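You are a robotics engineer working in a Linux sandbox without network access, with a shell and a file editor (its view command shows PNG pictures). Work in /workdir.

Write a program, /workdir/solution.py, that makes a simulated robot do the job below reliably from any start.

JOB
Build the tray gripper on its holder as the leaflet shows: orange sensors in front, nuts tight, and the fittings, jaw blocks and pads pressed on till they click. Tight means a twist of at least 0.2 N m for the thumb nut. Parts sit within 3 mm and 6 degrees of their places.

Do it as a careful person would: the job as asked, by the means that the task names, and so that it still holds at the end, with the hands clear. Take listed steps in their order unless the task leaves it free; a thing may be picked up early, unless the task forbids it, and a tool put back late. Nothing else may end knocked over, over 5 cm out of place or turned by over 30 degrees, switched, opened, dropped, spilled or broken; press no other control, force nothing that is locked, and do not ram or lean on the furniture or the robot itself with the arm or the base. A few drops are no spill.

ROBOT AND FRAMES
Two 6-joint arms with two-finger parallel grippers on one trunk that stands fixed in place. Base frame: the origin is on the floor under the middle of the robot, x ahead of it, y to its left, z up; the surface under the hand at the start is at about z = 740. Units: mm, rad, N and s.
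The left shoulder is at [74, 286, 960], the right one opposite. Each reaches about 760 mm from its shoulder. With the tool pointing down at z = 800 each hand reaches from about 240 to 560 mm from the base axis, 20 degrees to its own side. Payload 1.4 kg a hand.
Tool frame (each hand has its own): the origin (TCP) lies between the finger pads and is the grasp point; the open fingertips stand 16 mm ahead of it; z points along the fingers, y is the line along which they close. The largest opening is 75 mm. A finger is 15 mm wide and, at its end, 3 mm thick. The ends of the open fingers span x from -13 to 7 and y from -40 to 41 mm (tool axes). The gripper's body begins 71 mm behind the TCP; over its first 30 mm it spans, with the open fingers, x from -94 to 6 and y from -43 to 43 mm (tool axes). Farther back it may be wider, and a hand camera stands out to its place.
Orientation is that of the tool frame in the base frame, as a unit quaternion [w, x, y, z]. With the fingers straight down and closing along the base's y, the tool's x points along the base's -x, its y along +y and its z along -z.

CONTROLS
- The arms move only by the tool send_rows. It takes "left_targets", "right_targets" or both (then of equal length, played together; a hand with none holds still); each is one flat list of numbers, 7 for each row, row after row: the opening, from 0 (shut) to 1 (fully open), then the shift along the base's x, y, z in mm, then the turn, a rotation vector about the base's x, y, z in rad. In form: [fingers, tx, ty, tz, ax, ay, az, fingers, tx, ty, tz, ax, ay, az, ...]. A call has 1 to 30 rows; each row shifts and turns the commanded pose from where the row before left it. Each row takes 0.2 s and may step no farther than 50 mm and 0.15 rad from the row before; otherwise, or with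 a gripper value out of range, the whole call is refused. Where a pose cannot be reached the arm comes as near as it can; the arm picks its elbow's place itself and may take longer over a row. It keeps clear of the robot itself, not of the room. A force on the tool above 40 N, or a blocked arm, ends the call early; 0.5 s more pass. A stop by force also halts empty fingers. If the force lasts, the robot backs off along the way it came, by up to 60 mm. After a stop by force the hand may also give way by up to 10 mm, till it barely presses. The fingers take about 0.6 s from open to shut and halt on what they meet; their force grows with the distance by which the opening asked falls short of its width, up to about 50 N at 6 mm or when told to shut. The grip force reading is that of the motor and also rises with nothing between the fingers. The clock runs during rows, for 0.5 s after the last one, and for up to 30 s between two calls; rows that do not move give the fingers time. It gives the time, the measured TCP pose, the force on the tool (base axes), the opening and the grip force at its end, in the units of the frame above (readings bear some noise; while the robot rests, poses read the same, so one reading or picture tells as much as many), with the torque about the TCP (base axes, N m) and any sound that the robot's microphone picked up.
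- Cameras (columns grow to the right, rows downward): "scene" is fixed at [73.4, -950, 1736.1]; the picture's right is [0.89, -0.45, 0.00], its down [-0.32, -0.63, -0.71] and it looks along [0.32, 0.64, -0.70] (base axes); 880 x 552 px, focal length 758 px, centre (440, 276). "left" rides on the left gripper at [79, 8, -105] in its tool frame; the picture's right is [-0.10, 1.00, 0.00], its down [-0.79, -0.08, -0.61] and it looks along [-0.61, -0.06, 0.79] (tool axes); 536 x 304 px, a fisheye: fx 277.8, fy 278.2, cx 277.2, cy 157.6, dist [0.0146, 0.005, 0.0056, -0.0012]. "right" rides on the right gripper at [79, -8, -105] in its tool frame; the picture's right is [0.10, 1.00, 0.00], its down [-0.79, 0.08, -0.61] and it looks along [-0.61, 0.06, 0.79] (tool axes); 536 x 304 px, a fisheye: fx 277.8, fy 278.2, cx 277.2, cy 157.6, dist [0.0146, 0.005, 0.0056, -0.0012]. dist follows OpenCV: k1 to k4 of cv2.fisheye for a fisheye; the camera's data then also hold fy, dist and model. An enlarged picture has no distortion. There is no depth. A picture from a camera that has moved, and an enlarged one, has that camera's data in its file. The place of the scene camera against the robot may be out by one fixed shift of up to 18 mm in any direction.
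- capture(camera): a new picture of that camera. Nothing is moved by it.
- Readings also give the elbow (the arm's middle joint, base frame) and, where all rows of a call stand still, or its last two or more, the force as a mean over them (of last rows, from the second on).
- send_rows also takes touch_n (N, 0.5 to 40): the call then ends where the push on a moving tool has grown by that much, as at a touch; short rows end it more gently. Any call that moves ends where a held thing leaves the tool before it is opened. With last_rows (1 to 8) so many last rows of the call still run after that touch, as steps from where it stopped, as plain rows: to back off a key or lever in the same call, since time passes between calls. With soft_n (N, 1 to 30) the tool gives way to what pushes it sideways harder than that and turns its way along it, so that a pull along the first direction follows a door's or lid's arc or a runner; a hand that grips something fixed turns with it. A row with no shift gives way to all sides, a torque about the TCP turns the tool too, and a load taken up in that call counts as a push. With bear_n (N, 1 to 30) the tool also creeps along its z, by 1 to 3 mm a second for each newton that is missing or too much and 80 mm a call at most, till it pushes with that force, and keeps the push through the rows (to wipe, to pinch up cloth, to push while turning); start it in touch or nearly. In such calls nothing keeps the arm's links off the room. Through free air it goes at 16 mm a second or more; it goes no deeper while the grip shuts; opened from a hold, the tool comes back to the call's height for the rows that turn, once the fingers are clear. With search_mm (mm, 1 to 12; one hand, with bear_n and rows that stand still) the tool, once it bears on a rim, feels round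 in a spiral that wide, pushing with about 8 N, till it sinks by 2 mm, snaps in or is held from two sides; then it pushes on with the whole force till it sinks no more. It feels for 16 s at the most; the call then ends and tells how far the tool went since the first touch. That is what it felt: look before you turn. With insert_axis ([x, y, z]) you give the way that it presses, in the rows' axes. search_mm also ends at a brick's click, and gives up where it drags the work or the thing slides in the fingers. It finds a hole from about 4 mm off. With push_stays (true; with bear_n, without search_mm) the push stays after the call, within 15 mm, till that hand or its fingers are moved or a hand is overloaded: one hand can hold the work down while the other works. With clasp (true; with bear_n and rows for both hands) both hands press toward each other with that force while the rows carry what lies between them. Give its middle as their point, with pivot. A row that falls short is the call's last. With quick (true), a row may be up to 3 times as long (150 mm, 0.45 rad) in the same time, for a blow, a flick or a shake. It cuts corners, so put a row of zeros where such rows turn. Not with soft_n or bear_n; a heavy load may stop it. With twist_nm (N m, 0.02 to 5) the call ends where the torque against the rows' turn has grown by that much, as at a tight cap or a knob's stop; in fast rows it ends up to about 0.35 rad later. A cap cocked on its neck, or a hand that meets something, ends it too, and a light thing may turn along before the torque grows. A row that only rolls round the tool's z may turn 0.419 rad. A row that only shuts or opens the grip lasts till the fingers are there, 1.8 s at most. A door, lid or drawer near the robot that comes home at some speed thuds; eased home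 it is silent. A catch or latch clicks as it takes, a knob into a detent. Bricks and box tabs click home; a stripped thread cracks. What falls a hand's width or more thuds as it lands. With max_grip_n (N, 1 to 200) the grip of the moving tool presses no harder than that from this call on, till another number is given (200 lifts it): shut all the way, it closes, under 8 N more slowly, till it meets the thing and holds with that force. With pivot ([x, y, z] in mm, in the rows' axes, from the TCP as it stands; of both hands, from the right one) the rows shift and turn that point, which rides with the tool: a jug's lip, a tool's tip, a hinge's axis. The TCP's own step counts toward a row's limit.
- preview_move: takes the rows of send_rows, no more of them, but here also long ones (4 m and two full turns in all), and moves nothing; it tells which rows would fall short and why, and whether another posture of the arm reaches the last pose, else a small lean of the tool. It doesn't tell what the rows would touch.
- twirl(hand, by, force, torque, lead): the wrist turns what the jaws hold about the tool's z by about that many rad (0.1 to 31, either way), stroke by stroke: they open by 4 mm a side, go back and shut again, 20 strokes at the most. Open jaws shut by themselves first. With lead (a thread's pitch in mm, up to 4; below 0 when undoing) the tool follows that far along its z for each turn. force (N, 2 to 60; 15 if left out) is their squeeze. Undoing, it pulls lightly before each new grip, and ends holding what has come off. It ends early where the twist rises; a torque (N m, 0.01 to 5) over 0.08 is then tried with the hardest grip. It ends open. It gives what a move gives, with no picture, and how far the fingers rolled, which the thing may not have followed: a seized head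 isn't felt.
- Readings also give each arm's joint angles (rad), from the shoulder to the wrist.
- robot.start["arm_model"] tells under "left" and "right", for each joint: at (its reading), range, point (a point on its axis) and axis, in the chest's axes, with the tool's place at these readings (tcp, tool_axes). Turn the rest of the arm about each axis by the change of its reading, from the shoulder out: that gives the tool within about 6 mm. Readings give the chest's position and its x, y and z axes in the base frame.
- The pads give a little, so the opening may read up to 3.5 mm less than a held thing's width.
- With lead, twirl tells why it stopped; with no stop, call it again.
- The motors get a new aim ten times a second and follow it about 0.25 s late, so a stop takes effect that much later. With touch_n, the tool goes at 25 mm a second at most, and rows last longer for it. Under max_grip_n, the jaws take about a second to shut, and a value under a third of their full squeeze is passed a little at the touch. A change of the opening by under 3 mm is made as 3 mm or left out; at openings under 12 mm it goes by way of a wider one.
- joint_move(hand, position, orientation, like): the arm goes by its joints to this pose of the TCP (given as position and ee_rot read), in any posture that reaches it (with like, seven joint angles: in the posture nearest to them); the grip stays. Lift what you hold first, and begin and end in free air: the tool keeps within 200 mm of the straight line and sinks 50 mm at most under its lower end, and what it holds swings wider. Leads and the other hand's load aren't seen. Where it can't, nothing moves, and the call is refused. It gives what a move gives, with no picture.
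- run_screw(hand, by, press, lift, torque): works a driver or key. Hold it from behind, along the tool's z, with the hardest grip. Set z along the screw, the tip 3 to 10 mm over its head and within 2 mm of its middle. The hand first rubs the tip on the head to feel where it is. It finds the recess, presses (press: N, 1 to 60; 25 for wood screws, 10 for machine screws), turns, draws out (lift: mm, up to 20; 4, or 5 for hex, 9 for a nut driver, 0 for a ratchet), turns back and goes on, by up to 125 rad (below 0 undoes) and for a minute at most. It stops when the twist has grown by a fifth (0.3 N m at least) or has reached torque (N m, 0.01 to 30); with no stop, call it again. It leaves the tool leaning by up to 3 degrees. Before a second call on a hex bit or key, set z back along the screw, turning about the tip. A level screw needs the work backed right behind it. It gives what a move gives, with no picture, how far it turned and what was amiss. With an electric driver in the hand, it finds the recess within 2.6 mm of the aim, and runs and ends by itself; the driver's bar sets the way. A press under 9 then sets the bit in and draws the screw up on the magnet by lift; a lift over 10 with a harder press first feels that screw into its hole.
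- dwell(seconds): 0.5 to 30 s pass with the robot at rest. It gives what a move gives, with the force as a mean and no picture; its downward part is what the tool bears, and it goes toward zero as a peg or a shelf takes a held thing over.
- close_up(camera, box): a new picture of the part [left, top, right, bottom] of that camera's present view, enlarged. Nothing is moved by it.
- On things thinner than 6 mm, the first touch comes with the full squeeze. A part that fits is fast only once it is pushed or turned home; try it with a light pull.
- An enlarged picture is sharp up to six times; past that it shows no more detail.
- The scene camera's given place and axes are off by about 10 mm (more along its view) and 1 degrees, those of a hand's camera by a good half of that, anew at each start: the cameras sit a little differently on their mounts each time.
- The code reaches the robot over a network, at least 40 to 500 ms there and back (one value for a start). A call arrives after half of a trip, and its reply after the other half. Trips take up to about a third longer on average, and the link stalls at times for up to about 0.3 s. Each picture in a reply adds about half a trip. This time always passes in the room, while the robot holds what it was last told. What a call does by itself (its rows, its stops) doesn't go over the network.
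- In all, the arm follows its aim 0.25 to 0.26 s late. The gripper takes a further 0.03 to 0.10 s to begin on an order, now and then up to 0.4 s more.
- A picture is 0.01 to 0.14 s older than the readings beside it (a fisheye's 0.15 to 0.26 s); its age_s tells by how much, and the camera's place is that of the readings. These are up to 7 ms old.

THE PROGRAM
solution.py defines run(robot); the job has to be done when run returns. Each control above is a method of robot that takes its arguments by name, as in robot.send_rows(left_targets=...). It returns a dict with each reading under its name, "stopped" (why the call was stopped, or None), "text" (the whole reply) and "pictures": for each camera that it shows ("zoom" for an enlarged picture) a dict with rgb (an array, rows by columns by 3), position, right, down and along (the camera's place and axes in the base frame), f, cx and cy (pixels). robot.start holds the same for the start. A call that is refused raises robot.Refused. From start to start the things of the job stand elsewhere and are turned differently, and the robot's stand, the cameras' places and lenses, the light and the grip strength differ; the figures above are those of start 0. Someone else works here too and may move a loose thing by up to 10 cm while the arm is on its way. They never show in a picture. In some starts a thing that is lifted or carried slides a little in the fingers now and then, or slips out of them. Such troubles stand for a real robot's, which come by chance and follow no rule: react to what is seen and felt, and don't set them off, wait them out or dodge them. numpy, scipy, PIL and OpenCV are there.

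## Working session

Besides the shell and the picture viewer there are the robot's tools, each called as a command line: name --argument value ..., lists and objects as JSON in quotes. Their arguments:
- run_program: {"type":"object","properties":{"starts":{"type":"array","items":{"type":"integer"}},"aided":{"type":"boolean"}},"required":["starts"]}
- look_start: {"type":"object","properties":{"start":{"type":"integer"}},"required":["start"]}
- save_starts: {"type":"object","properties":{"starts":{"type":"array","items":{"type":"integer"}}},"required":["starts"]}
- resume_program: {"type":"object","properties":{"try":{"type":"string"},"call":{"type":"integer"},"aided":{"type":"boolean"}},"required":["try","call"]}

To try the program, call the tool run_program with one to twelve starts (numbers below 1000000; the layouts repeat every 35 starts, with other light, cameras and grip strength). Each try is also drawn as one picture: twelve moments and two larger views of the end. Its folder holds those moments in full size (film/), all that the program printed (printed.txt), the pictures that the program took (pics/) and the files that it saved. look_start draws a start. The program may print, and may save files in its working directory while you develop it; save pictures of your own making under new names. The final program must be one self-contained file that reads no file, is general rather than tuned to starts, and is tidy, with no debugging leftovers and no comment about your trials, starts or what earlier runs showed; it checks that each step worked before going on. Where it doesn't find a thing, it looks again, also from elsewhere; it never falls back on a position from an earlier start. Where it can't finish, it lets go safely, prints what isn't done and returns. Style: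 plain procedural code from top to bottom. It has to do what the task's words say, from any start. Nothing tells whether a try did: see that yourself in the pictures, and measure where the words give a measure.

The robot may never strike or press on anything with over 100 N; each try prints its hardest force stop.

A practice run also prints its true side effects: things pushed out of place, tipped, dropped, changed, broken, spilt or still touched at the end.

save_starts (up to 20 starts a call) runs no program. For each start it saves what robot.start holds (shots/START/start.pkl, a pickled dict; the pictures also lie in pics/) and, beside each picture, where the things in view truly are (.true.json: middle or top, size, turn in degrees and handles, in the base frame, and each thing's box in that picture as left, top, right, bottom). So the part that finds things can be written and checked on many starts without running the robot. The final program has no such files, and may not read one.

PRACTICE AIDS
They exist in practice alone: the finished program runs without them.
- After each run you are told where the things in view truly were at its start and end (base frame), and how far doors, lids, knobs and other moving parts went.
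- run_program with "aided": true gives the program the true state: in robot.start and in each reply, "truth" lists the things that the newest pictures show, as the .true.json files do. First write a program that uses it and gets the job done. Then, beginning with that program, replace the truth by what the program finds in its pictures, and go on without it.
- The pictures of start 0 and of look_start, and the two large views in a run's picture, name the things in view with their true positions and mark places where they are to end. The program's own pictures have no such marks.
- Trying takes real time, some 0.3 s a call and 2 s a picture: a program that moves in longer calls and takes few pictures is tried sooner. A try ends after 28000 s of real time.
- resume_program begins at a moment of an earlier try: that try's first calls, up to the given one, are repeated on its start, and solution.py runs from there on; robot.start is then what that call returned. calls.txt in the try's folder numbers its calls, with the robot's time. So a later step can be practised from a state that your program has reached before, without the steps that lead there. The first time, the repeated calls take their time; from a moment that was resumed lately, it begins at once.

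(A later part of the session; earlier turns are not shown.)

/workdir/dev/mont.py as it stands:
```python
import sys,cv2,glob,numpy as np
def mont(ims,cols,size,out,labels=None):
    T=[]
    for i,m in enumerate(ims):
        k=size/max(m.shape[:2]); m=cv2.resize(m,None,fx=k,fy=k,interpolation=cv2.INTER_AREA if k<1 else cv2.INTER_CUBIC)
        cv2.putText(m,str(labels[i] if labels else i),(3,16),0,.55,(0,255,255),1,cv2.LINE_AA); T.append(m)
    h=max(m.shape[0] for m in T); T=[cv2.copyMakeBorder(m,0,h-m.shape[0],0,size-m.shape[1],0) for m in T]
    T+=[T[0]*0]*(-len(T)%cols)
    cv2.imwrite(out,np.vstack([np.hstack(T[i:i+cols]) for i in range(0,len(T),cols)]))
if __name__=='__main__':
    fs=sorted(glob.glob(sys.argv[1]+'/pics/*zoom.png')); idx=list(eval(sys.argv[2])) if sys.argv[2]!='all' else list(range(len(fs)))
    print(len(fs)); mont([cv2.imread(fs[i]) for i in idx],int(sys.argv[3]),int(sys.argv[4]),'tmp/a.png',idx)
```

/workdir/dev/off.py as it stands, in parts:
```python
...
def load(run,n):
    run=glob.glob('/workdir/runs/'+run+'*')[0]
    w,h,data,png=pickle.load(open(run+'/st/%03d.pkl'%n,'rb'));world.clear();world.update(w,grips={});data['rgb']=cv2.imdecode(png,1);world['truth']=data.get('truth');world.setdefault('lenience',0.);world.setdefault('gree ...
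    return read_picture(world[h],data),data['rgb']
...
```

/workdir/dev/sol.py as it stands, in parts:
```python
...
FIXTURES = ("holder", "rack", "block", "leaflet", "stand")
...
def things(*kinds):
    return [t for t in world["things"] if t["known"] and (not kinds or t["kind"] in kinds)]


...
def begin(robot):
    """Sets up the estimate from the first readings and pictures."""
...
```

```bash
cd /workdir && cat src/70_motion.py src/90_run.py
```

```text
# ---------------------------------------------------------------------------------- moving

def tool_reading(reply, hand):
    w, x, y, z = reply[hand + "_ee_rot"]
    return frame(Rotation.from_quat([x, y, z, w]).as_matrix(), reply[hand + "_position"])


def listen(reply):
    world["clicks"] += any(sound in str(reply.get("heard", "")) for sound in ("snap", "click"))


def note(reply):
    """Takes over the readings of a reply."""
    for hand in HANDS:
        arm = world[hand]
        arm.update(read=tool_reading(reply, hand), gap=reply[hand + "_finger_gap"], force=np.array(reply[hand + "_force"]))
        if arm["holds"] and arm["gap"] < arm["width"] - 5:
            forget(arm["holds"])
            arm["holds"] = None
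    listen(reply)


def send(arm, frames=(), rest=1, shut=(), start=None, **options):
    """Sends the tool through frames, given as it would read them, with the fingers shut in those rows.
    Its aim is taken to be at start, or else where it is. Gives the last reply."""
    hand, before = arm["name"], arm["read"]
    frames = np.array([before if start is None else start, *frames])
    steps = [np.r_[b[:3, 3] - a[:3, 3], turn_vector(b[:3, :3] @ a[:3, :3].T)] for a, b in zip(frames, frames[1:])]
    rows = [[arm["opening"] * (i not in shut), *map(float, step)] for i, step in enumerate(steps + [np.zeros(6)] * rest)]
    for i in range(0, len(rows), 30):
        reply = world["robot"].send_rows(**{hand + "_targets": sum(rows[i:i + 30], [])}, **options)
        note(reply)
        if reply["stopped"]:
            break
    free = len(frames) > 1 and start is None and not reply["stopped"]
    q = joints_for(hand, frames if free else np.array([before, arm["read"]]))[0]
    for change in np.diff(q, axis=0):
        arm["lag"] = np.clip(arm["lag"] + change / .0016, -1, 1)
    shake(arm, np.abs(q[-1] - q[0]).max(), .02)
    return reply


def set_jaws(arm, gap):
    arm["opening"] = float(gap) / 75
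    return send(arm)


def glide(arm, goal, pace=14., **options):
    """Moves the tool straight to a frame, by that many mm a row."""
    start, end = arm["read"], reading_for(arm, goal)
    count = int(max(length(end[:3, 3] - start[:3, 3]) / pace, angle_between(start, end) / .08)) + 1
    return send(arm, between(start, end, count), **options)


def miss(arm, goal, point=16 * Z):
    """How far a point of the tool is from where it would be with the tool at goal, and the angle between the two."""
    T = pose(arm)
    return length(apply(T, point) - apply(goal, point)), angle_between(T, goal)


def creep(arm, goal, within, point=16 * Z):
    """Glides to a frame, and corrects once more if the joints' friction leaves the tool off it."""
    for _ in range(2):
        distance, angle = miss(arm, goal, point)
        if distance < within and angle < within * DEG:
            break
        share = 1 - .25 * (distance < 2)
        if glide(arm, pose(arm) @ twist(share * untwist(inverse(pose(arm)) @ goal)))["stopped"]:
            break


def push(arm, way, force, pace=3.):
    """Moves the tool by up to way, until it meets that force. Tells whether it did."""
    start, count = arm["read"], int(length(way) / pace) + 1
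    if send(arm, shift(np.outer(np.arange(1, count + 1) / count, way)) @ start, 0, touch_n=force)["stopped"]:
        return True
    beyond = start[:3, 3] + way - arm["read"][:3, 3]
    if length(beyond) > 2.5:
        send(arm, shift(np.outer([-.5, -1], beyond)) @ arm["read"], 0)
    return False


def lean(arm, force, point, ahead=0., wiggle=0.):
    """Goes a few mm ahead, presses with a point of the tool, wiggles sideways by so many mm, and eases off again.
    Each joint's aim is set off by just what it gives under that force, so nothing is twisted or pushed aside."""
    hand, as_read = arm["name"], arm["read"] @ inverse(pose(arm))
    force = as_read[:3, :3] @ force
    there = shift(ahead * unit(force)) @ arm["read"]
    q = joints_for(hand, there)[0]
    _, points, axes = skeleton(hand, q)
    give = np.cross(axes, apply(as_read, point) - points) @ force / STIFFNESS
    give = np.clip(q + give, np.minimum(q, LOWEST), np.maximum(q, HIGHEST)) - q
    count = int(max(length(force) / 6 + 1, np.abs(give).sum() / .1)) + 1
    aims = [*between(arm["read"], there, 2)] if ahead else []
    aims += [*skeleton(hand, q + np.outer(np.arange(1, count + 1) / count, give))[0]]
    if wiggle:
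        circle = turn(np.outer(np.arange(9) * 2 * np.pi / 5, unit(force))) @ unit(np.cross(force, X))
        aims += [*(shift(wiggle * np.r_[.5, .7, .8, .9, 1, 1, 1, 1, 0][:, None] * circle) @ aims[-1])]
    if not send(arm, aims, start=arm["read"])["stopped"]:
        send(arm, between(aims[-1], arm["read"], count), 0, start=aims[-1])


def follow(arm, path):
    """Goes along true joint values, more slowly round their corners."""
    hand, q = arm["name"], [path[0]]
    for a, b in zip(path, path[1:]):
        T = skeleton(hand, np.linspace(a, b, 41))[0]
        turns = angle_between(T[1:], T[:-1])
        way = np.r_[0, np.cumsum(np.maximum(length(np.diff(T[:, :3, 3], axis=0)) / 44, turns / .13))]
        spent = np.r_[0, np.cumsum(np.diff(way) / np.minimum(.4 + .6 * np.minimum(way[1:], way[-1] - way[:-1]), 1))]
        q += list(np.linspace(a, b, 41)[0] + np.outer(
            np.interp(np.linspace(0, spent[-1], int(spent[-1]) + 2)[1:], spent, np.linspace(0, 1, 41)), b - a))
    biases = np.linspace(bias_of(arm), bias_of(arm, reading_for(arm, skeleton(hand, path[-1])[0])), len(q))
    return not send(arm, skeleton(hand, np.array(q) - biases)[0][1:], rest=2)["stopped"]


def travel(arm, goal, gap=None):
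    """Takes the tool to a frame on a free way, with the other arm parked. Opens empty fingers to gap on the way."""
    other = other_arm(arm)
    if not other["parked"] and goal is not None:
        travel(other, None)
    arm["parked"] = goal is None
    goal = skeleton(arm["name"], PARKED[arm["name"]])[0] if goal is None else goal
    load = arm["holds"]
    if gap is not None:
        arm["opening"] = float(gap) / 75
    for _ in range(2):
        path = find_path(arm, goal, max(arm["gap"], gap or 0))
        if path is None or arm["holds"] is not load:
            return False
        if follow(arm, path) and miss(arm, goal)[0] < 6:
            return arm["holds"] is load
    return False


# ---------------------------------------------------------------------------------- looking

def snap(arm, pixels=None, least=45):
    """A picture of an arm's camera: the whole view, or a close-up that takes in these pixels of it."""
    robot, hand = world["robot"], arm["name"]
    world["pictures"] += 1
    if pixels is None:
        reply = robot.capture(camera=hand)
    else:
        size = arm["lens"]["size"]
        low, high = np.clip(pixels.min(0), 0, size), np.clip(pixels.max(0), 0, size)
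        half = int(np.clip((high - low).max() / 2 + 8, least, size[1] / 2))
        centre = np.clip((low + high) / 2, half, size - half).astype(int)
        reply = robot.close_up(camera=hand, box=np.r_[centre - half, centre + half].tolist())
    listen(reply)
    return read_picture(arm, reply["pictures"][hand if pixels is None else "zoom"])


def look_at(arm, points, but=(), least=70):
    """A close-up of points in the base frame, with the bearings that it gives taken in."""
    pic = snap(arm, project(arm["lens"], apply(inverse(pose(arm["camera"])), points)), least)
    observe_fingers(pic)
    take_bearings(pic, but)
    return pic


def corners_of(thing):
    return apply(pose(thing), SHAPES[thing["kind"]]["corners"])


def missing():
    """The kinds of which some thing's place is not known, those that are easily told first."""
    return [kind for kind in KINDS if any(t["kind"] == kind and not t["known"] for t in world["things"])]


def sight(arm, T, points, obstacles=None):
    """How well, from 0 to 1, an arm's camera sees points with the tool at the frames T. With obstacles, for one frame."""
    camera = T @ arm["camera"]["base"]
    seen = apply(inverse(camera), points)
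    pixels = project(arm["lens"], seen)
    well = inside(arm["lens"], pixels, 25) * (pixels[..., 1] < arm["lens"]["centre"][1] + 20) * np.clip(1.7 - length(seen) / 300, 0, 1)
    return well if obstacles is None else well * ~hidden(camera[:3, 3], points, obstacles + [(hand_shape(75), T)])


def go_and_see(points, been, but=()):
    """Takes the camera that can do it best to a new place from which these points show. Gives its arm, or None."""
    views, obstacles = [], bodies(but)
    for arm in (world[hand] for hand in HANDS if not world[hand]["holds"]):
        q = world["random"].uniform((-1.4, -.4, .6, 0, -.8, -1.6), (1.4, 1.3, 2.4, 1.4, .8, 1.6), (6000, 6))
        tools = skeleton(arm["name"], q)[0]
        eyes = tools @ arm["camera"]["base"]
        fine = (tools[:, 2, 3] > TABLE + 90) & (tools[:, 0, 3] > 240) & (eyes[:, 2, 2] < -.5)
        tools = tools[fine & np.all([length(eyes[:, :3, 3] - eye) > 110 for eye in been + [0 * Z]], axis=0)]
        tools = tools[np.argsort(-sight(arm, tools, points).mean(1) + .1 * length(tools[:, :3, 3] - points.mean(0)) / 300)[:60]]
        tools = tools[robot_clearance(arm["name"], tools, 75., bodies(), 30) > 25][:14]
        views += [(sight(arm, T, points, obstacles).mean() + .05 * (not arm["parked"]), arm, T) for T in tools]
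    for _, arm, T in sorted(views, key=lambda view: -view[0])[:3]:
        if travel(arm, T, 75):
            been.append(pose(arm["camera"])[:3, 3])
            return arm
    return None


def inspect(arm, pic):
    """Recognises the fixtures in a whole view, and loose parts in close-ups of the spots that are left."""
    observe_fingers(pic)
    take_bearings(pic)
    free = recognise(pic, [kind for kind in missing() if kind in FIXTURES])
    note_table(pic)
    eye = pose(arm["camera"])[:3, 3]
    world["odds"] *= 1 - .8 * sight(arm, pose(arm), TABLE_GRID, bodies())
    for pixels, _ in blobs(pic, (free > 1) & (pic["colours"][0][..., GREEN] == 0))[:14]:
        distance = length(table_points(pic, pixels).mean(0) - eye)
        if not missing() or distance > 480 or (free[tuple(pixels.astype(int).T[::-1])] > 0).mean() < .4:
            continue
        close = snap(arm, pixels, int(np.clip(18000 / distance, 45, 70)))
        take_bearings(close)
        recognise(close, missing())
        free = open_pixels(pic)


def viewpoints():
    """Tool frames, high over the table, from which the cameras see all of it."""
    rows = ((270, 990, 0), (400, 975, 12), (500, 955, 28))
    order = ((0, 170), (0, 420), (1, 420), (1, 170), (2, 170), (2, 420))
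    return [(world[hand], shift((rows[i][0], side * y, rows[i][1])) @ about(Y, (180 - rows[i][2]) * DEG))
            for hand, side in (("right", -1), ("left", 1)) for i, y in order]


def survey():
    """Looks over the whole table for all things."""
    for arm, T in viewpoints():
        if missing() and travel(arm, T, 75):
            inspect(arm, snap(arm))
    seek(KINDS, 5)


def seek(kinds, views):
    """Looks where missing things are most likely to be, from ever new places and ever less strictly, until all of these kinds are found."""
    been = []
    for _ in range(views):
        if not set(kinds) & set(missing()):
            return
        odds = world["odds"] * (within_table(TABLE_GRID) > -1)
        odds *= np.all([distance_to(body, apply(inverse(T), TABLE_GRID)) > 3 for body, T in bodies()], axis=0)
        if arm := go_and_see(world["random"].choice(TABLE_GRID, 120, p=odds / odds.sum()), been):
            inspect(arm, snap(arm))
        world["lenience"] = min(world["lenience"] + .02, .14)


# ---------------------------------------------------------------------------------- the job

def begin(robot):
    """Sets up the estimate from the first readings and pictures."""
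    world.clear()
    world.update(robot=robot, x=np.zeros(0), P=np.zeros((0, 0)), random=np.random.default_rng(0), pictures=0, clicks=0, grips={},
                 lenience=0., green=np.zeros(len(TABLE_GRID)),
                 odds=np.where((np.abs(TABLE_GRID[:, 1]) < 520) & (TABLE_GRID[:, 0] < 740), 1, .1))
    for hand in HANDS:
        world[hand] = {"kind": "hand", "name": hand, "at": new_errors(ARM_MEAN, np.diag(ARM_SIGMA ** 2)), "holds": None,
                       "lag": np.zeros(6), "green": np.array([-.25, -.16, 4.6]), "opening": 1., "parked": False}
    note(robot.start)
    for hand in HANDS:
        arm, data = world[hand], robot.start["pictures"][hand]
        arm.update(camera=new_thing("camera"), lens=lens_of(data))
        put(arm["camera"], arm, inverse(arm["read"]) @ camera_frame(data), spread(np.zeros(3), 5, .6))
    world["things"] = [new_thing(kind) for kind in FIXTURES + tuple(step[0] for step in STEPS)]
    world["steps"] = [{"kind": kind, "place": place, "under": under, "part": None} for kind, place, under in STEPS]
    for hand in HANDS:
        pic = read_picture(world[hand], robot.start["pictures"][hand])
        observe_fingers(pic)
        take_bearings(pic)
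        recognise(pic, FIXTURES)
        note_table(pic)


def fit_part(step):
    """Brings a part to its seat, and tries again in other ways after a mishap. Tells whether it sits there."""
    kind, grips = step["kind"], grips_of(step["kind"])
    shunned, doubted, world["lenience"] = np.zeros((2, len(grips["frames"]))), False, 0.
    for _ in range(14):
        seek([kind], 12)
        choice = next_leg(step, shunned)
        if choice is None and doubted:
            return False
        if choice is None:
            doubted = True
            for thing in [t for t in things(kind) if not t["done"] and t["on"] is None]:
                forget(thing)
                seek([kind], 4)
            continue
        thing, leg = choice
        arm = leg["arm"]
        worked = take(thing, leg) and (install(arm, step) if leg["final"] else set_down(arm, leg["target"]))
        if worked and leg["final"] and make_fast(thing, step):
            step["part"], thing["done"] = thing, True
            return True
        if arm["holds"] and not put_away(arm):
            return False
        if not worked:
            world["lenience"] = min(world["lenience"] + .02, .14)
            shunned[HANDS.index(arm["name"])] += 1.5 * (grips["frames"][:, :3, 2] @ leg["grip"][:3, 2] > .97)
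    return False


def build():
    """Goes through the leaflet's steps for as long as they succeed."""
    survey()
    for step in world["steps"]:
        if step["part"] is None:
            below = [s for s in world["steps"] if s["kind"] == step["under"]]
            under = min(below, key=lambda s: length(s["place"][:3, 3] - step["place"][:3, 3]), default=None)
            step["on"] = under["part"] if under else things("holder")[0]
            step["seat"] = inverse(under["place"]) @ step["place"] if under else step["place"]
            if not fit_part(step):
                break


def finish():
    """Puts down whatever is still held, takes the hands clear and says what is not done."""
    for arm in (world[hand] for hand in HANDS):
        if arm["holds"]:
            put_away(arm)
        if not arm["parked"] and not travel(arm, None):
            back_off(arm)
    undone = [step["kind"] for step in world["steps"] if step["part"] is None]
    print("Not in place: " + ", ".join(undone) if undone else "The tray gripper is built.")


def run(robot):
    begin(robot)
    build()
    finish()
```

```bash
cd /workdir && cat src/80_work.py; cat dev/hook.py dev/e3.py
```

```text
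# ---------------------------------------------------------------------------------- taking and leaving parts

def still_there(pic, thing):
    """Takes in a close look at a part that is about to be gripped; forgets its place if it has gone."""
    if thing["on"] is not None:
        return observe(pic, thing, [play(thing, 1, 1.5)])
    if observe(pic, thing, [play(thing, (4, 4, 1), 4)], edges=.62 - world["lenience"]):
        return True
    forget(thing)
    recognise(pic, [thing["kind"]])
    return False


def hold(arm, thing, leg):
    """Takes in that the fingers have shut on a part, which centres it and squares it to their faces."""
    attach(thing, arm, leg["spin"])
    A = adjoint(leg["grip"])
    loosen(thing, A @ spread(np.zeros(3), (.25, 2, .25), (2.5, .6, 2.5)) @ A.T)
    B = adjoint(inverse(leg["grip"]))
    correct_relation(thing, arm, inverse(leg["grip"]), B.T @ np.diag([0, .15 ** -2, 0, (.3 * DEG) ** -2, 0, (.3 * DEG) ** -2]) @ B)
    arm.update(holds=thing, width=leg["width"], slack=min(leg["slack"], 1))
    loosen(thing, play(thing, 8 * abs(leg["skew"]) * np.r_[1, 1, 0], (0, 0, abs(leg["skew"]) / 2 / DEG)))


def back_off(arm):
    glide(arm, pose(arm) @ shift(-BACK_OFF * Z), rest=2)


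def take(thing, leg):
    """Grips a part as planned and lifts it free. Tells whether the hand holds it."""
    arm, opening = leg["arm"], opening_for(leg["width"], leg["skew"])
    planned = pose(thing) @ leg["spin"] @ leg["grip"]
    if not travel(arm, planned @ shift(-BACK_OFF * Z), opening):
        return False
    pic = look_at(arm, np.vstack([corners_of(thing), pose(arm)[:3, 3]]), [thing])
    if not still_there(pic, thing) or thing["on"] is None and turn_over(pic, thing):
        return False
    tool = pose(thing) @ leg["spin"] @ leg["grip"]
    if length(tool[:3, 3] - planned[:3, 3]) > 2.5:
        if not np.isfinite(tool_costs(arm["name"], tool[None], opening, way_out_of(thing), bodies(but=[thing]), leg["slack"] + .5)[0]):
            return False
        glide(arm, tool @ shift(-.8 * BACK_OFF * Z))
    if (glide(arm, tool @ shift(-2 * Z), 10)["stopped"]
            or not still_there(look_at(arm, np.vstack([corners_of(thing), pose(arm)[:3, 3]]), [thing]), thing)):
        back_off(arm)
        return False
    creep(arm, pose(thing) @ leg["spin"] @ leg["grip"], .8)
    if corners_of(thing)[:, 2].max() < TABLE + 6:
        push(arm, -5 * Z, 3, 1.5)
    way_out = way_out_of(thing)
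    set_jaws(arm, 0)
    if not -4.5 < arm["gap"] - leg["width"] < 1.5 + 25 * abs(leg["skew"]):
        set_jaws(arm, opening)
        back_off(arm)
        return False
    hold(arm, thing, leg)
    glide(arm, shift(way_out) @ pose(arm), 10, rest=0)
    return arm["holds"] is thing and check_load(arm, pose(arm)[:3, 3], arm)


def let_go(arm, on=None):
    """Opens the fingers, and backs off the part that they held."""
    thing, arm["holds"] = arm["holds"], None
    attach(thing, on)
    set_jaws(arm, opening_for(arm["width"]))
    back_off(arm)


def tool_for(arm, T):
    """The tool frames that bring the held part to T."""
    return T @ inverse(relation(arm["holds"], arm)[0])


def leaving_costs(arm, places, way_out):
    """What it costs to leave the held part, as it now sits in the fingers, at these frames."""
    return tool_costs(arm["name"], tool_for(arm, places), opening_for(arm["width"]), way_out, bodies(but=[arm["holds"]]), arm["slack"] + 1)


def slips(arm):
    """The covariances of a short slide of the held part between the fingers, and of a long one downward."""
    A, down = adjoint(inverse(relation(arm["holds"], arm)[0])), np.r_[pose(arm)[2, :3] * [1, 0, 1], 0, 0, 0]
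    short = spread(np.zeros(3), (2.5, .1, 2.5), (.3, 6, .3))
    return [A @ covariance @ A.T for covariance in (short, 2 * short + 100 * np.outer(down, down))]


def check_load(arm, points, viewer, trusted=False):
    """Lets an arm's camera look at the held part and at these points near it. Tells whether the part showed."""
    thing, eye = arm["holds"], pose(viewer["camera"])[:3, 3]
    if thing is None or viewer is not arm and hidden(eye, corners_of(thing), bodies([thing]) + [(hand_shape(arm["gap"]), pose(arm))]).mean() > .8:
        return False
    pic = look_at(viewer, np.vstack([corners_of(thing), corners_of(thing) - 10 * Z, points]), least=70 if viewer is arm else 45)
    loosen(thing, slips(arm)[0] / 150)
    return observe(pic, thing, [] if trusted else slips(arm))


def set_down(arm, target):
    """Sets the held part down on the table at that frame. Tells whether it did."""
    thing = arm["holds"]
    if not (travel(arm, tool_for(arm, shift(30 * Z) @ target)) or arm["holds"] and travel(arm, tool_for(arm, shift(20 * Z) @ target))):
        return False
    check_load(arm, target[:3, 3], arm)
    if arm["holds"] is None or not np.isfinite(leaving_costs(arm, target[None], 20 * Z)[0]):
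        return False
    glide(arm, tool_for(arm, shift(4 * Z) @ target), 10, rest=0)
    if arm["holds"]:
        push(arm, -9 * Z, 4, 2.5)
    if arm["holds"] is None:
        return False
    let_go(arm)
    put(thing, None, resting(thing["kind"], target, *middle(thing)[:2]), np.eye(6))
    put(thing, None, pose(thing), play(thing, (2, 2, .3), (.3, .3, 2)))
    return True


def put_away(arm):
    """Sets the held part down wherever it can; if need be in any attitude, and from a little above. Tells whether the hand is empty."""
    thing = arm["holds"]
    kind, spots = thing["kind"], free_spots(thing)
    ways = LAYOVERS[kind] + [(rest, 12) for rest in KINDS[kind]["rests"]]
    ways += [(about(Y, tilt * DEG) @ relation(thing, arm)[0], 20) for tilt in (175, 155)]
    places = np.array([resting(kind, about(Z, yaw * DEG) @ rest, *spot) for rest, _ in ways for spot in spots for yaw in range(0, 360, 30)])
    spins = spins_of(kind)[::2 if KINDS[kind]["sides"] > 2 else 1]
    prices = np.repeat([price for _, price in ways], len(places) // len(ways) * len(spins)) + 0.
    places = (places[:, None] @ spins).reshape(-1, 4, 4)
    for height in (0, 0, 0, 6, 6, 14):
        costs = leaving_costs(arm, shift(height * Z) @ places, 30 * Z) + prices
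        best = costs.argmin()
        if np.isfinite(costs[best]) and set_down(arm, shift(height * Z) @ places[best]) or arm["holds"] is None:
            break
        prices += 4 * (length(places[:, :2, 3] - places[best, :2, 3]) < 60)
    return arm["holds"] is None


# ---------------------------------------------------------------------------------- putting parts in

def mouth_of(step):
    """Points round the place at which a part enters its seat."""
    return apply(seat_of(step), np.array([[-12, -12, 0], [12, 12, 0]]) + KINDS[step["kind"]]["travel"] * Z)


def height_over(step, thing):
    """How far a part still has to go into its seat."""
    return (inverse(seat_of(step)) @ pose(thing))[2, 3]


def clicked(step):
    return step["kind"] in CLICKING and world["clicks"] > step["clicks"]


def bring(arm, step):
    """Takes the held part to its seat and looks at both from two sides. Gives the spin that it is to go in with, or None."""
    spins = spins_of(step["kind"], True)
    for _ in range(2):
        if arm["holds"] is None:
            return None
        turned = angle_between(pose(arm["holds"]), seat_of(step) @ spins)
        costs = leaving_costs(arm, seat_of(step) @ spins, way_to(step)) + .3 * turned
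        if not np.isfinite(costs.min()):
            return None
        place = seat_of(step) @ spins[costs.argmin()]
        beyond = next((b for b in (26, 19) if np.isfinite(leaving_costs(arm, place[None], way_to(step, b))[0])), 12)
        if not travel(arm, tool_for(arm, shift(way_to(step, beyond)) @ place)):
            return None
        seen = check_load(arm, mouth_of(step), arm)
        if ((check_load(arm, mouth_of(step), other_arm(arm), seen) or seen)
                and np.isfinite(leaving_costs(arm, (seat_of(step) @ spins[costs.argmin()])[None], way_to(step))[0])):
            return spins[costs.argmin()]
    return None


def aim(arm, step, spin):
    """Sets the held part close before the mouth of its seat, and takes its bearings there."""
    thing, depth = arm["holds"], KINDS[step["kind"]]["travel"]
    if height_over(step, thing) < depth + 14 or miss(arm, tool_for(arm, seat_of(step) @ shift(height_over(step, thing) * Z) @ spin))[0] > 4:
        glide(arm, tool_for(arm, shift(way_to(step, 10)) @ seat_of(step) @ spin))
    if arm["holds"]:
        glide(arm, tool_for(arm, shift(way_to(step, 3.5)) @ seat_of(step) @ spin))
        check_load(arm, mouth_of(step), arm)


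def push_in(arm, step, force):
    """Pushes the held part along its seat's axis. Gives how far it still has to go."""
    thing = arm["holds"]
    if thing is None:
        return np.inf
    push(arm, -seat_of(step)[:3, 2] * (height_over(step, thing) + 4 + 1.2 * force), force, 3 if force < 10 else 4.5)
    shake(arm, 0, force / 20)
    return height_over(step, thing)


def lean_in(arm, step, force, ahead=0., wiggle=0.):
    """Presses the held part along its seat's axis. Gives how far it still has to go."""
    if arm["holds"]:
        lean(arm, -force * seat_of(step)[:3, 2], pose(arm["holds"])[:3, 3], ahead, wiggle)
    return height_over(step, arm["holds"]) if arm["holds"] else np.inf


def find_mouth(arm, step, spin):
    """Tries the held part at the mouth of its seat and then round it. Tells whether it went in."""
    depth = KINDS[step["kind"]]["travel"]
    for aside in [0 * X, 0 * X, *(1.7 * about(Z, np.r_[0, 2, 4, 1, 3, 5] * np.pi / 3)[:, :3, 0])]:
        if arm["holds"] and height_over(step, arm["holds"]) < depth + .5:
            glide(arm, shift(way_to(step, 3 - height_over(step, arm["holds"]))) @ pose(arm), rest=0)
        if arm["holds"] is None:
            return False
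        creep(arm, tool_for(arm, seat_of(step) @ shift(aside + (depth + 2) * Z) @ spin), .6, relation(arm["holds"], arm)[0][:3, 3])
        if lean_in(arm, step, 6, 4, 4) < depth - 3.2:
            return True
    return False


def slide_in(arm, step):
    """Slides the held part into its seat as far as it goes lightly, and eases it where it sticks. Tells whether it got there."""
    deep_enough, stalls = KINDS[step["kind"]].get("resists", 0) + 1.8, 0
    height = push_in(arm, step, 6)
    while arm["holds"] and height > deep_enough and stalls < 3 and not clicked(step):
        if stalls == 1:
            send(arm, rest=2, bear_n=9, search_mm=8, insert_axis=(-seat_of(step)[:3, 2]).tolist())
        else:
            lean_in(arm, step, 10 + 2 * stalls, wiggle=3)
        before, height = height, push_in(arm, step, 6)
        stalls += height > before - 2
    return arm["holds"] is not None and (height <= deep_enough or clicked(step))


def look_at_seat(arm, thing, step, views=0):
    """Looks at a part that is on its seat; if need be also with the other camera, and from more places. Tells whether it showed."""
    doubts = [spread(np.zeros(3), (.8, .8, high), 3) for high in (4, KINDS[step["kind"]]["travel"] / 2)]
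    doubts, been = [without_spin(step["kind"], doubt) for doubt in doubts], [pose(arm["camera"])[:3, 3]]
    for i in range(2 + views):
        viewer = (arm, other_arm(arm))[i] if i < 2 else go_and_see(corners_of(thing), been, [thing])
        if viewer and observe(look_at(viewer, corners_of(thing), [thing], 70 if i == 0 else 45), thing, doubts[:1 + (i > 1)]):
            return True
    return False


def find_on_seat(arm, thing, step, spin=np.eye(4)):
    """Looks how a part that was let go sits on its seat, and forgets its place if it is not there. Tells whether it is."""
    depth = np.clip(height_over(step, thing), 0, KINDS[step["kind"]].get("thread", 0))
    sigma = spread(np.zeros(3), (.25, .25, .5), KINDS[step["kind"]].get("play", (1, 1, .6)))
    put(thing, step["on"], step["seat"] @ shift(depth * Z) @ spin, without_spin(step["kind"], sigma))
    if not (look_at_seat(arm, thing, step, 3) or clicked(step)):
        forget(thing)
    elif step["kind"] != "nut":
        attach(thing, step["on"], inverse(spin))
    return thing["known"]


def nut_strokes(thing, step):
    """The best arm to turn a nut with, and the tool's frames in the seat's from the start to the end of a stroke."""
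    grips, costs = grips_of("nut"), station_costs(thing, seat_of(step), 8 * Z, True)
    totals = np.cumsum([np.roll(costs, k, axis=-1) for k in range(14)], axis=0)
    counts = np.arange(14)[:, None, None, None]
    costs = totals / (counts + 1) + grips["costs"][:, None] + 50 / (counts + 1e-3)
    count, hand, grip, first = np.unravel_index(costs[2:].argmin(), costs[2:].shape)
    if not np.isfinite(costs[2:].min()):
        return None, None
    angles = (first - np.linspace(0, count + 2, 2 * count + 5)) * 15 * DEG
    return world[HANDS[hand]], about(Z, angles) @ grips["frames"][grip]


def nut_readings(arm, step, tools, height):
    return [reading_for(arm, seat_of(step) @ shift(height * Z) @ T) for T in tools]


def run_down(arm, step, tools, height, press):
    """Turns a nut down by quick strokes, by up to two turns and not all the way."""
    gain = (len(tools) - 1) * 7.5 / 360 * PITCH
    tools = tools[np.linspace(0, len(tools) - 1, (len(tools) + 1) // 3 + 1).round().astype(int)]
    for _ in range(int(np.clip(height - .4, gain, 2.2 * PITCH) / gain + 1e-6)):
        turning = [arm["read"]] + nut_readings(arm, step, tools[1:], height - press)
        height -= gain
        send(arm, turning + turning[-1:] * 2 + nut_readings(arm, step, tools[-2::-1], height), shut=range(len(turning) + 1), quick=True)


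def twist_home(arm, step, tools, height):
    """Turns a nut on by slow strokes. Tells whether it resisted twice in a row."""
    opening, stops = arm["opening"] * 75, 0
    for _ in range(int(100 / len(tools)) + 2):
        set_jaws(arm, 0)
        stopped = send(arm, nut_readings(arm, step, tools[1::1], height), twist_nm=.3 + .1 * (stops > 0))["stopped"]
        stops = stops + 1 if stopped and "torque" in stopped else 0
        set_jaws(arm, opening)
        here = np.argmin([miss(arm, seat_of(step) @ T)[1] for T in tools])
        height = max(height - here * 7.5 / 360 * PITCH, 0)
        send(arm, nut_readings(arm, step, [*tools[here:0:-2], tools[0]], height), quick=True)
        if stops == 2:
            return True
    return False


def tighten(thing, step):
    """Screws down a nut that is on its stud. Tells whether it is tight."""
    arm, tools = nut_strokes(thing, step)
    if arm is None or not travel(arm, seat_of(step) @ shift(height_over(step, thing) * Z) @ tools[0] @ shift(-BACK_OFF * Z), 39):
        return False
    before, tight = np.inf, False
    for _ in range(10):
        loosen(thing, spread(np.zeros(3), (.1, .1, 1), (.2, .2, 15)))
        if not look_at_seat(arm, thing, step):
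            break
        height = height_over(step, thing)
        if tight and height < .7:
            back_off(arm)
            return True
        creep(arm, seat_of(step) @ shift(height * Z) @ tools[0], 1.5)
        if height > 1:
            run_down(arm, step, tools, height, 2 * (height > 4 and not .3 < before - height < 4))
        tight, before = height <= 1 and twist_home(arm, step, tools, height), height
    back_off(arm)
    return False


def press_on_top(thing, step, forces):
    """Presses on a part that is on its seat with the shut fingertips, ever harder till it clicks."""
    axis, top = seat_of(step)[:3, 2], SHAPES[step["kind"]]["high"][2]
    tools = np.array([shift((top + 4) * Z) @ about(Z, yaw * DEG) @ about(Y, (180 - tilt) * DEG) @ shift(-16 * Z - 5 * np.sign(tilt) * X)
                      for yaw in range(0, 360, 15) for tilt in range(-54, 64, 9)])
    costs = np.array([tool_costs(hand, pose(thing) @ tools, 0., 12 * axis, bodies(but=[thing]), 1) + 6 * (1 + tools[:, 2, 2]) for hand in HANDS])
    hand, best = np.unravel_index(costs.argmin(), costs.shape)
    arm = world[HANDS[hand]]
    if not np.isfinite(costs.min()) or not travel(arm, shift(12 * axis) @ pose(thing) @ tools[best], 0):
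        return
    observe(look_at(arm, corners_of(thing), [thing]), thing)
    creep(arm, pose(thing) @ tools[best], 1.)
    push(arm, -(height_over(step, thing) + 12) * axis, 5)
    for force in forces:
        if not clicked(step):
            lean(arm, -force * axis, apply(pose(thing), top * Z))
    glide(arm, shift(25 * axis) @ pose(thing) @ tools[best], rest=2)
    find_on_seat(arm, thing, step)


def install(arm, step):
    """Puts the held part into its seat and lets go. Tells whether it is there."""
    thing, tip, step["clicks"] = arm["holds"], relation(arm["holds"], arm)[0][:3, 3], world["clicks"]
    for _ in range(3):
        spin = bring(arm, step) if arm["holds"] else None
        if spin is None:
            break
        aim(arm, step, spin)
        find_mouth(arm, step, spin)
        if slide_in(arm, step):
            for force in PRESSES if step["kind"] in CLICKING else ():
                if not clicked(step):
                    lean_in(arm, step, force)
            if arm["holds"]:
                let_go(arm, step["on"])
                return find_on_seat(arm, thing, step, spin)
        if arm["holds"]:
            glide(arm, shift(way_to(step, 14 - height_over(step, thing))) @ pose(arm), 8)
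    if arm["holds"] or length(apply(pose(arm), tip) - mouth_of(step).mean(0)) > 20 + KINDS[step["kind"]]["travel"]:
        return False
    set_jaws(arm, opening_for(arm["width"]))
    back_off(arm)
    put(thing, step["on"], step["seat"] @ shift(KINDS[step["kind"]].get("thread", 0) * Z), np.eye(6))
    return find_on_seat(arm, thing, step)


def make_fast(thing, step):
    """Tightens a nut, or presses on a part that is not yet home. Tells whether all is well with the part."""
    if step["kind"] == "nut":
        return tighten(thing, step) or thing["known"] and tighten(thing, step)
    for tries in range(3):
        if clicked(step) if step["kind"] in CLICKING else thing["known"] and height_over(step, thing) < 2.1:
            return True
        if tries < 2 and thing["known"] and height_over(step, thing) < KINDS[step["kind"]]["travel"] - 2:
            press_on_top(thing, step, PRESSES[1:] if step["kind"] in CLICKING else PRESSES[:1])
    return False


# ---- dev hook
import os,pickle,time,json,traceback,sys
NAMES={'adapter plate':'adapter','gripper head':'head','dowel pin':'dowel','finger plate':'plate','lock pin':'pin','tray sensor':'sensor','rubber buffer':'buffer','thumb nut':'nut','air fitting':'fitting','jaw block':'jaw','finger pad':'pad'}
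np.set_printoptions(precision=2,suppress=True,linewidth=200)
D=dict(calls=0,t0=time.time(),pic=None,key=None,truth={},clock=0,depth=0,n=0)
_log=open('log.txt','w',buffering=1)
def L(*a): print(f"{time.time()-D['t0']:6.1f} c{D['calls']}"+' '*(1+D['depth']),*a,file=_log)
def _key(r): return 'k%.1f_%d_%d'%(r['clock'],sum(r['left_position'])*10,sum(r['right_position'])*10)
def _nearest(r):
    import glob
    fs=sorted(glob.glob('/workdir/snaps/k*.pkl'),key=os.path.getmtime)[::-1];best=None
    for f in fs:
        c,a,b=map(float,os.path.basename(f)[1:-4].split('_'))
        if abs(a-sum(r['left_position'])*10)<60 and abs(b-sum(r['right_position'])*10)<60:
            w=pickle.load(open(f,'rb'));d=sum(length(w[h]['read'][:3,3]-r[h+'_position']) for h in HANDS)+abs(c-r['clock'])/100
            if best is None or d<best[0]: best=(d,f,w)
    L('RESUME',best[:2]);return best[2]
def overlay(pic,rgb):
    im=cv2.convertScaleAbs(np.asarray(rgb)[...,::-1].copy(),alpha=1.25)
    for t in things()+[pic['arm']]:
        body=pic['hand'] if t['kind']=='hand' else SHAPES[t['kind']]
        C=relation(t,pic['arm']['camera'])[0]
        if not inside(pic,project(pic,apply(C,body['edges'][::3,:3]))).any(): continue
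        p,d,_=in_view(pic,body,C,bodies(but=[t]))
        col=(0,0,255) if t.get('seen')==pic['no'] else (0,255,255)
        for a in project(pic,apply(C,p)): cv2.circle(im,tuple(int(v) for v in a*16),14,col,-1,cv2.LINE_AA,4)
    return im
def flush():
    if D['pic'] is not None:
        pic,rgb,n=D['pic'];D['pic']=None;os.makedirs('ov',exist_ok=True)
        cv2.imwrite('ov/%03d.jpg'%n,overlay(pic,rgb),[1,88])
def desc(T): return f"{T[:3,3].round(1)} yaw{np.arctan2(T[1,0],T[0,0])/DEG:.1f} tilt{np.arccos(np.clip(T[2,2],-1,1))/DEG:.1f}"
class Rob:
    def __init__(s,r): s.r=r;s.start=r.start;s.Refused=r.Refused
    def __getattr__(s,name):
        def f(**k):
            flush();r=D['via'](s.r,name,k) if 'via' in D else getattr(s.r,name)(**k);D['calls']+=1
            if 'pictures' in r and r['pictures']: D['shown']=r.get('truth')
            for t in r.get('truth') or []: D['truth'].setdefault(NAMES.get(t['name'],t['name']),{})[tuple(t.get('centre',()))]=t
            D['last']=r
            if 'clock' in r:
                D['key']=_key(r);D['keycall']=D['calls'];D['clock']=r['clock']
                h=k.get('hand') or ('left' if 'left_targets' in k else 'right');rows=np.reshape(k.get(h+'_targets',np.zeros(7)),(-1,7))
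                opt={a:(np.round(b,2).tolist() if isinstance(b,list) else b) for a,b in k.items() if 'targets' not in a}
                known=('left','right','clock','chest','stopped','text','pictures','truth')
                extra={a:b for a,b in r.items() if not a.startswith(known)}
                L(name[:5],h[0],f"n{len(rows)} o{rows[0,0]*75:.0f}",rows[:,1:4].sum(0).round(1),opt or '','->',f"t{r['clock']:.1f}",r[h+'_position'],'F',r[h+'_force'],'T',r[h+'_torque'],'gap',r[h+'_finger_gap'],r[h+'_gripper_force'],(r['stopped'] or '').replace('; the commanded pose is now the measured one',' [reset]').replace("the force on the tool changed by as much as was asked; the commanded pose now lies on the row's line, as far along as the tool got",'TOUCH').replace('stopped in ','').replace(' (right hand)','').replace(' (left hand)',''),extra or '')
                tx=[l for l in r['text'].split('\n') if l.strip() and not l.startswith(('left','right','clock','chest','stopped'))]
                tx+=[l for l in r['text'].split('\n') if 'since the first' in l and l not in tx]
                if tx: L('   TEXT',' | '.join(tx)[:700])
            elif 'heard' in r['text']: L('   TEXT',r['text'][:300])
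            return r
        return f
_rp=read_picture
def read_picture(arm,data):
    flush();pic=_rp(arm,data);D['n']+=1;D['pic']=(pic,data['rgb'],D['n']);pic['no']=world['pictures'];L('PIC',D['n'],arm['name'][0],'fish' if 'dist' in pic else 'zoom f%.0f'%pic['f'][0])
    if os.path.exists('/workdir/dev/KEEP'):
        os.makedirs('st',exist_ok=True);pickle.dump((_state(),arm['name'],{**{k:v for k,v in data.items() if k!='rgb'},'truth':D.get('shown')},cv2.imencode('.png',np.asarray(data['rgb']))[1]),open('st/%03d.pkl'%D['n'],'wb'))
    return pic
_tf=try_fit
def try_fit(pic,thing,*extra):
    f=_tf(pic,thing,*extra)
    if f:
        C=relation(thing,pic['arm']['camera'])[0];m=SHAPES[thing['kind']]['middle'];d=pose(pic['arm']['camera'])[:3,:3]@(apply(f['C'],m)-apply(C,m))
        L('   fit',thing['kind'],('wide' if extra[0]==thing['at'] else 'wobble') if extra else '',f"n{f['count']} e{f['edges']:.2f} c{f['colours']:.2f} s{f['surprise']:.1f} r{f['reach']:.0f}",d.round(1),f"{length(turn_vector(C[:3,:3].T@f['C'][:3,:3]))/DEG:.1f}deg")
    return f
def _state():
    w={k:v for k,v in world.items() if k not in('robot','grips')};w['P']=w['P'].copy();return w
def _short(a):
    if isinstance(a,dict): return a.get('name') or a.get('kind') or ('leg' if 'grip' in a else 'pic')
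    if isinstance(a,np.ndarray): return desc(a) if a.shape==(4,4) else a.round(2) if a.size<7 else 'arr'
    return round(a,2) if isinstance(a,float) else a if isinstance(a,(int,str,bool,type(None),np.bool_)) else type(a).__name__
def trace(name,snap=False,after=None):
    g=globals()
    if name not in g: return
    f=g[name]
    def w(*a,**k):
        if snap and D['key']:
            os.makedirs('/workdir/snaps',exist_ok=True);pickle.dump(_state(),open(f"/workdir/snaps/{D['key']}.pkl",'wb'));L('SNAP call',D['keycall'])
        L('>',name,*[_short(x) for x in a]);D['depth']+=1
        try: r=f(*a,**k)
        finally: D['depth']-=1
        L('<',name,_short(r),after(r,*a) if after else '');return r
    g[name]=w
trace('settle',after=lambda r,p,t,f:f"{desc(pose(t))} mid {middle(t).round(1)} n{f['count']} e{f['edges']:.2f} c{f['colours']:.2f} sc{f['scale']:.2f}")
for _n in('survey','travel','take','set_down','install','tighten','twist_home','put_away','slide_in','find_mouth','bring','press_on_top','check_load','go_and_see','make_fast'): trace(_n)
trace('push_in',after=lambda r,arm,step,f:desc(inverse(seat_of(step))@pose(arm['holds'])) if arm['holds'] else '')
trace('lean_in',after=lambda r,arm,step,*f:desc(inverse(seat_of(step))@pose(arm['holds'])) if arm['holds'] else '')
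trace('find_on_seat',after=lambda r,arm,t,step,*a:desc(inverse(seat_of(step))@pose(t)))
trace('forget')
trace('look_at_seat',after=lambda r,arm,t,step,*d:desc(inverse(seat_of(step))@pose(t)))
trace('fit_part',True)
def tdesc(T): return f"t{np.degrees(np.arccos(np.clip(-T[2,2],-1,1)))*(1 if T[2,0]<=0.01 else -1):.0f}s{np.degrees(np.arcsin(np.clip(abs(T[2,1]),0,1))):.0f}"
def _leg(t,r): return f"{middle(t).round()} cost{r['cost']:.1f} {r['arm']['name']} w{r['width']} sl{r['slack']} sk{r['skew']/DEG:.0f} {tdesc(pose(t)@r['spin']@r['grip'])}>{tdesc(r['target']@r['grip'])} "+('final' if r['final'] else desc(r['target']))
trace('next_leg',after=lambda r,*a:_leg(*r) if r else '')
def report():
    for t in things():
        tr=D['truth'].get(t['kind']);m=middle(t)
        if tr:
            c=min(tr,key=lambda c:length(m-c));L('TRUTH',t['kind'],desc(pose(t)),'err',(m-c).round(1),'true',c,tr[c].get('yaw'),tr[c].get('tilt'))
        else: L('EST',t['kind'],desc(pose(t)))
    L('missing',missing());print('missing',missing())
def main(): build();finish()
def run(robot):
    rob=Rob(robot)
    try:
        if robot.start.get('clock',0)>0:
            world.clear();world.update(_nearest(robot.start),robot=rob,grips={});note(robot.start);D['key']=_key(robot.start);D['keycall']=0
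        else: begin(rob)
        main()
    except Exception: L(traceback.format_exc());print(traceback.format_exc()[-900:])
    flush();report();print('real %.0f s, clock %.0f, calls %d, pics %d'%(time.time()-D['t0'],D['clock'],D['calls'],D['n']))
# drop test: every part is let fall once on its way
RND=np.random.default_rng(int(time.time()*1000)%100000)
DROP=globals().get('DROP',KINDS)
def _via(r,name,k):
    if name=='send_rows' and D.get('drop') is not None:
        key=[a for a in k if 'targets' in a][0];arm=world[key.split('_')[0]];rows=np.reshape(k[key],(-1,7)).copy()
        if arm['holds']:
            way=np.cumsum(length(rows[:,1:4]))
            if way[-1]<D['drop']: D['drop']-=way[-1]
            else:
                i=int(np.argmax(way>=D['drop']));D['drop']=None;rows=rows[:i+3];rows[i+1 if i+1<len(rows) else i:,0]=min((arm['width']+5)/75,1)
                r.send_rows(**{key:rows.ravel().tolist()});D['calls']+=1
                out=r.send_rows(**{key:[0.]*7});out['stopped']='DROPPED';return out
    return getattr(r,name)(**k)
D['via']=_via
_hold=hold
def hold(arm,thing,leg):
    _hold(arm,thing,leg)
    if D.pop('arm',None):
        far=length(leg['target'][:3,3]-pose(thing)[:3,3])+30
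        while (d:=RND.exponential(170)+10)>far: pass
        D['drop']=d;L('WILL DROP after',round(d),'of',round(far))
_insp=inspect
def inspect(arm,pic):
    _insp(arm,pic);k=D.get('kind')
    if k in missing() and D['extra']<3:
        D['extra']+=1;L('EXTRA');c=project(arm['lens'],apply(inverse(pose(arm['camera'])),TABLE_GRID[world['odds0'].argmax()]))
        snap(arm);tr=[t for t in D['shown'] or [] if NAMES.get(t['name'])==k and 'box' in t]
        snap(arm,np.array([c-150,c+150]))
        tr=[t for t in tr if all(length(middle(o)-t['centre'])>25 for o in things(k))]
        for t in tr[:1]:
            L('TRUE',t);snap(arm,np.reshape(t['box'],(2,2))+[[-10,-10],[10,10]],70)
_fg=forget
def forget(t): _fg(t);world['odds0']=world['odds'].copy()
_seek=seek
def seek(kinds,views): _seek(kinds,min(views,globals().get('VIEWS',4)))
_tk=take
def take(*a):
    D['tries']+=1
    if D['tries']>globals().get('TRIES',7): raise StopIteration
    return _tk(*a)
def tighten(thing,step): return True
_fp=fit_part
def fit_part(step):
    k=step['kind'];D.update(arm=k in DROP,drop=None,kind=k,extra=0,tries=0);world['odds0']=world['odds'].copy()
    try: ok=_fp(step)
    except StopIteration: ok=False
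    D['kind']=None
    for h in HANDS:
        if world[h]['holds']: put_away(world[h])
    if not ok:
        bad=[t for t in world['things'] if t['kind']==k and not t['done']];bad=min(bad,key=lambda t:(t['known'],-t.get('seen',0)))
        bad['done']=True
        if not bad['known']: world['things']=[t for t in world['things'] if t is not bad]
    print(k,'ok' if ok else 'FAILED');return ok
def main():
    survey()
    for step in world['steps']:
        below=[s for s in world['steps'] if s['kind']==step['under']]
        under=min(below,key=lambda s:length(s['place'][:3,3]-step['place'][:3,3]),default=None)
        if step['kind'] in globals().get('SKIP',()) or under and under['part'] is None: continue
        step['on']=under['part'] if under else things('holder')[0];step['seat']=inverse(under['place'])@step['place'] if under else step['place']
        if not fit_part(step) and step['kind'] in('adapter','head'): break
    finish()
```

```bash
cd /workdir/dev && cat off.py sm.py && cat > /tmp/c1.py <<'E'
import sys,pickle
sys.path.insert(0,'/workdir/dev')
from sol import *
class R: pass
for n in range(0,20,2):
    r=R();r.start=pickle.load(open(f'/workdir/shots/{n}/start.pkl','rb'))
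    begin(r);print(n,[t['kind'] for t in things(*FIXTURES)])
E
OMP_NUM_THREADS=1 python3 /tmp/c1.py
```

```text
# offline: load the state saved at a picture.  from off import *; pic,rgb=load('007_start0',14)
import sys,glob,pickle,os,time
sys.path.insert(0,'/workdir/dev')
import sol
from sol import *
from mont import mont
np.set_printoptions(precision=2,suppress=True,linewidth=200)
def desc(T): return f"{T[:3,3].round(1)} yaw{np.arctan2(T[1,0],T[0,0])/DEG:.1f} tilt{np.arccos(np.clip(T[2,2],-1,1))/DEG:.1f}"
def load(run,n):
    run=glob.glob('/workdir/runs/'+run+'*')[0]
    w,h,data,png=pickle.load(open(run+'/st/%03d.pkl'%n,'rb'));world.clear();world.update(w,grips={});data['rgb']=cv2.imdecode(png,1);world['truth']=data.get('truth');world.setdefault('lenience',0.);world.setdefault('green',np.ones(len(TABLE_GRID)))
    return read_picture(world[h],data),data['rgb']
def overlay(pic,rgb,k=1,extra=(),only=None,gain=1.25):
    im=cv2.resize(cv2.convertScaleAbs(np.asarray(rgb)[...,::-1].copy(),alpha=gain),None,fx=k,fy=k,interpolation=cv2.INTER_CUBIC)
    L=[(pic['hand'] if t['kind']=='hand' else SHAPES[t['kind']],relation(t,pic['arm']['camera'])[0],bodies(but=[t]),(0,0,255) if t.get('seen')==world['pictures'] else (0,255,255)) for t in (things()+[pic['arm']] if only is None else only)]
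    for body,C,bl,col in L+[(b,C,[],(255,0,255)) for b,C in extra]:
        p,d,_=in_view(pic,body,C,bl)
        for a in project(pic,apply(C,p)): cv2.circle(im,tuple(int(v) for v in ((a+.5)*k-.5)*16),14+4*k,col,-1,cv2.LINE_AA,4)
    return im
def fd(f): return None if not f else f"n{f['count']} e{f['edges']:.2f} c{f['colours']:.2f} s{f['surprise']:.1f} "+(f"pin{f['pinned']} m{f['merit']:.2f}" if 'merit' in f else '')
def show(ims,cols,size,labels=None): mont(ims,cols,size,'/workdir/tmp/a.png',labels)
def topview(mark=None,tools=(),c=None,r=260,k=1.2):
    c=(middle(mark) if c is None else c)[:2];n=int(2*r*k);im=np.full((n,n,3),(120,150,110),np.uint8);px=lambda p:np.c_[(c[1]-p[:,1]+r)*k,(c[0]-p[:,0]+r)*k].astype(np.int32)
    S=[(apply(pose(t),s),t is mark) for t in things() for s in SHAPES[t['kind']]['solids']]
    for p,m in sorted(S,key=lambda s:s[0][:,2].max()):
        h=cv2.convexHull(px(p));v=int(min(255,60+(p[:,2].max()-TABLE)*1.6));cv2.fillConvexPoly(im,h,(0,0,255) if m else (v,v,v));cv2.polylines(im,[h],True,(0,0,0))
    for T,g in tools:
        for s in hand_shape(g)['solids']: cv2.polylines(im,[cv2.convexHull(px(apply(T,s)))],True,(255,0,0))
    for h in HANDS: cv2.circle(im,tuple(int(v) for v in px(BASE[h][None])[0]),int(490*k),(0,255,255))
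    return im
# one line per step: python3 dev/sm.py RUN... 
import sys,glob,re
for run in sys.argv[1:]:
  for d in sorted(glob.glob('/workdir/runs/'+run+'*')):
    print('==',d.split('/')[-1]);out='';t0=0;pic=0;bad=False;kind=''
    for l in open(d+'/log.txt'):
        w=l.split()
        if len(w)<4 or not w[1].startswith('c'):
            if 'Error' in l: out+=' !!'+l.strip()
            continue
        if w[2]=='PIC': pic=w[3]
        if 'heard' in l and w[2].startswith('send'): out+=' <'+re.search(r"'heard': '([^']*)",l).group(1)+'>'
        if 'heard' in l and w[2]=='TEXT' and 'heard: snap' not in l: out+=' <T '+l.split('heard')[1][:25].strip()+'>'
        if 'search_mm' in l: out+=' FEEL'
        if w[2].startswith('send') and re.search(r'row \d+:|stopped',l) and 'TOUCH' not in l and 'search_mm' not in l and 'twist_nm' not in l: out+=' STOP('+w[1]+' '+l.split('gap')[1][10:70].strip()+')'
        if w[2]=='>':
            if w[3]=='fit_part': kind=w[4];t0=float(w[0]);out=f'{w[4]} {w[1]} p{pic}:'
            if w[3] in('forget','put_away','press_on_top','go_and_see'): out+=' '+w[3].upper()+('('+w[4]+' '+w[1]+')' if w[3]=='forget' else '')
        if w[2]=='<':
            f,r=w[3],w[4] if len(w)>4 else ''
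            if f=='next_leg': out+=' NONE' if r=='None' else ' ['+re.sub(r'.*cost(\S+) (\w)\w* w\S+ sl(\S+) sk(\S+) (\S+) (final)?.*',lambda m:f"{m[2]} {m[5]}{' sl'+m[3] if m[3]!='0' else ''}{' sk'+m[4] if m[4]!='0' else ''}{'' if m[6] else ' LAY'}",l.strip())+']'
            elif f=='lean_in': out+=' L'+r[:4]
            elif f=='push_in': out+=' p'+r[:4]
            elif f=='find_on_seat': out+=' @'+re.sub(r'\s+',' ',l.split(r,1)[1].strip()).replace('[ ','[').replace(' yaw',' y').replace(' tilt',' t')+('' if r=='True' else ' NOTSEEN')
            elif f=='settle' and kind: out+=' FOUND'
            elif f=='survey': print('survey',w[0],'p',pic,out);out=''
            elif f=='fit_part': print(out,'' if r=='True' else 'FAILED',f'{float(w[0])-t0:.0f}s');out=''
            elif r in('False','None') and f not in('forget','settle','press_on_top','fit_part'): out+=f' !{f}({w[1]})'
        if w[2]=='missing': print(out,l.split(None,2)[2].strip(),w[0]+'s')
0 ['holder', 'rack', 'block', 'stand']
2 ['holder', 'rack']
4 ['holder', 'block', 'leaflet', 'stand']
6 ['holder', 'rack']
8 ['holder', 'rack', 'block', 'stand']
10 ['holder', 'rack', 'block', 'stand']
12 ['holder']
14 ['holder', 'block']
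16 ['holder', 'rack']
18 ['holder', 'rack', 'block', 'leaflet']
```

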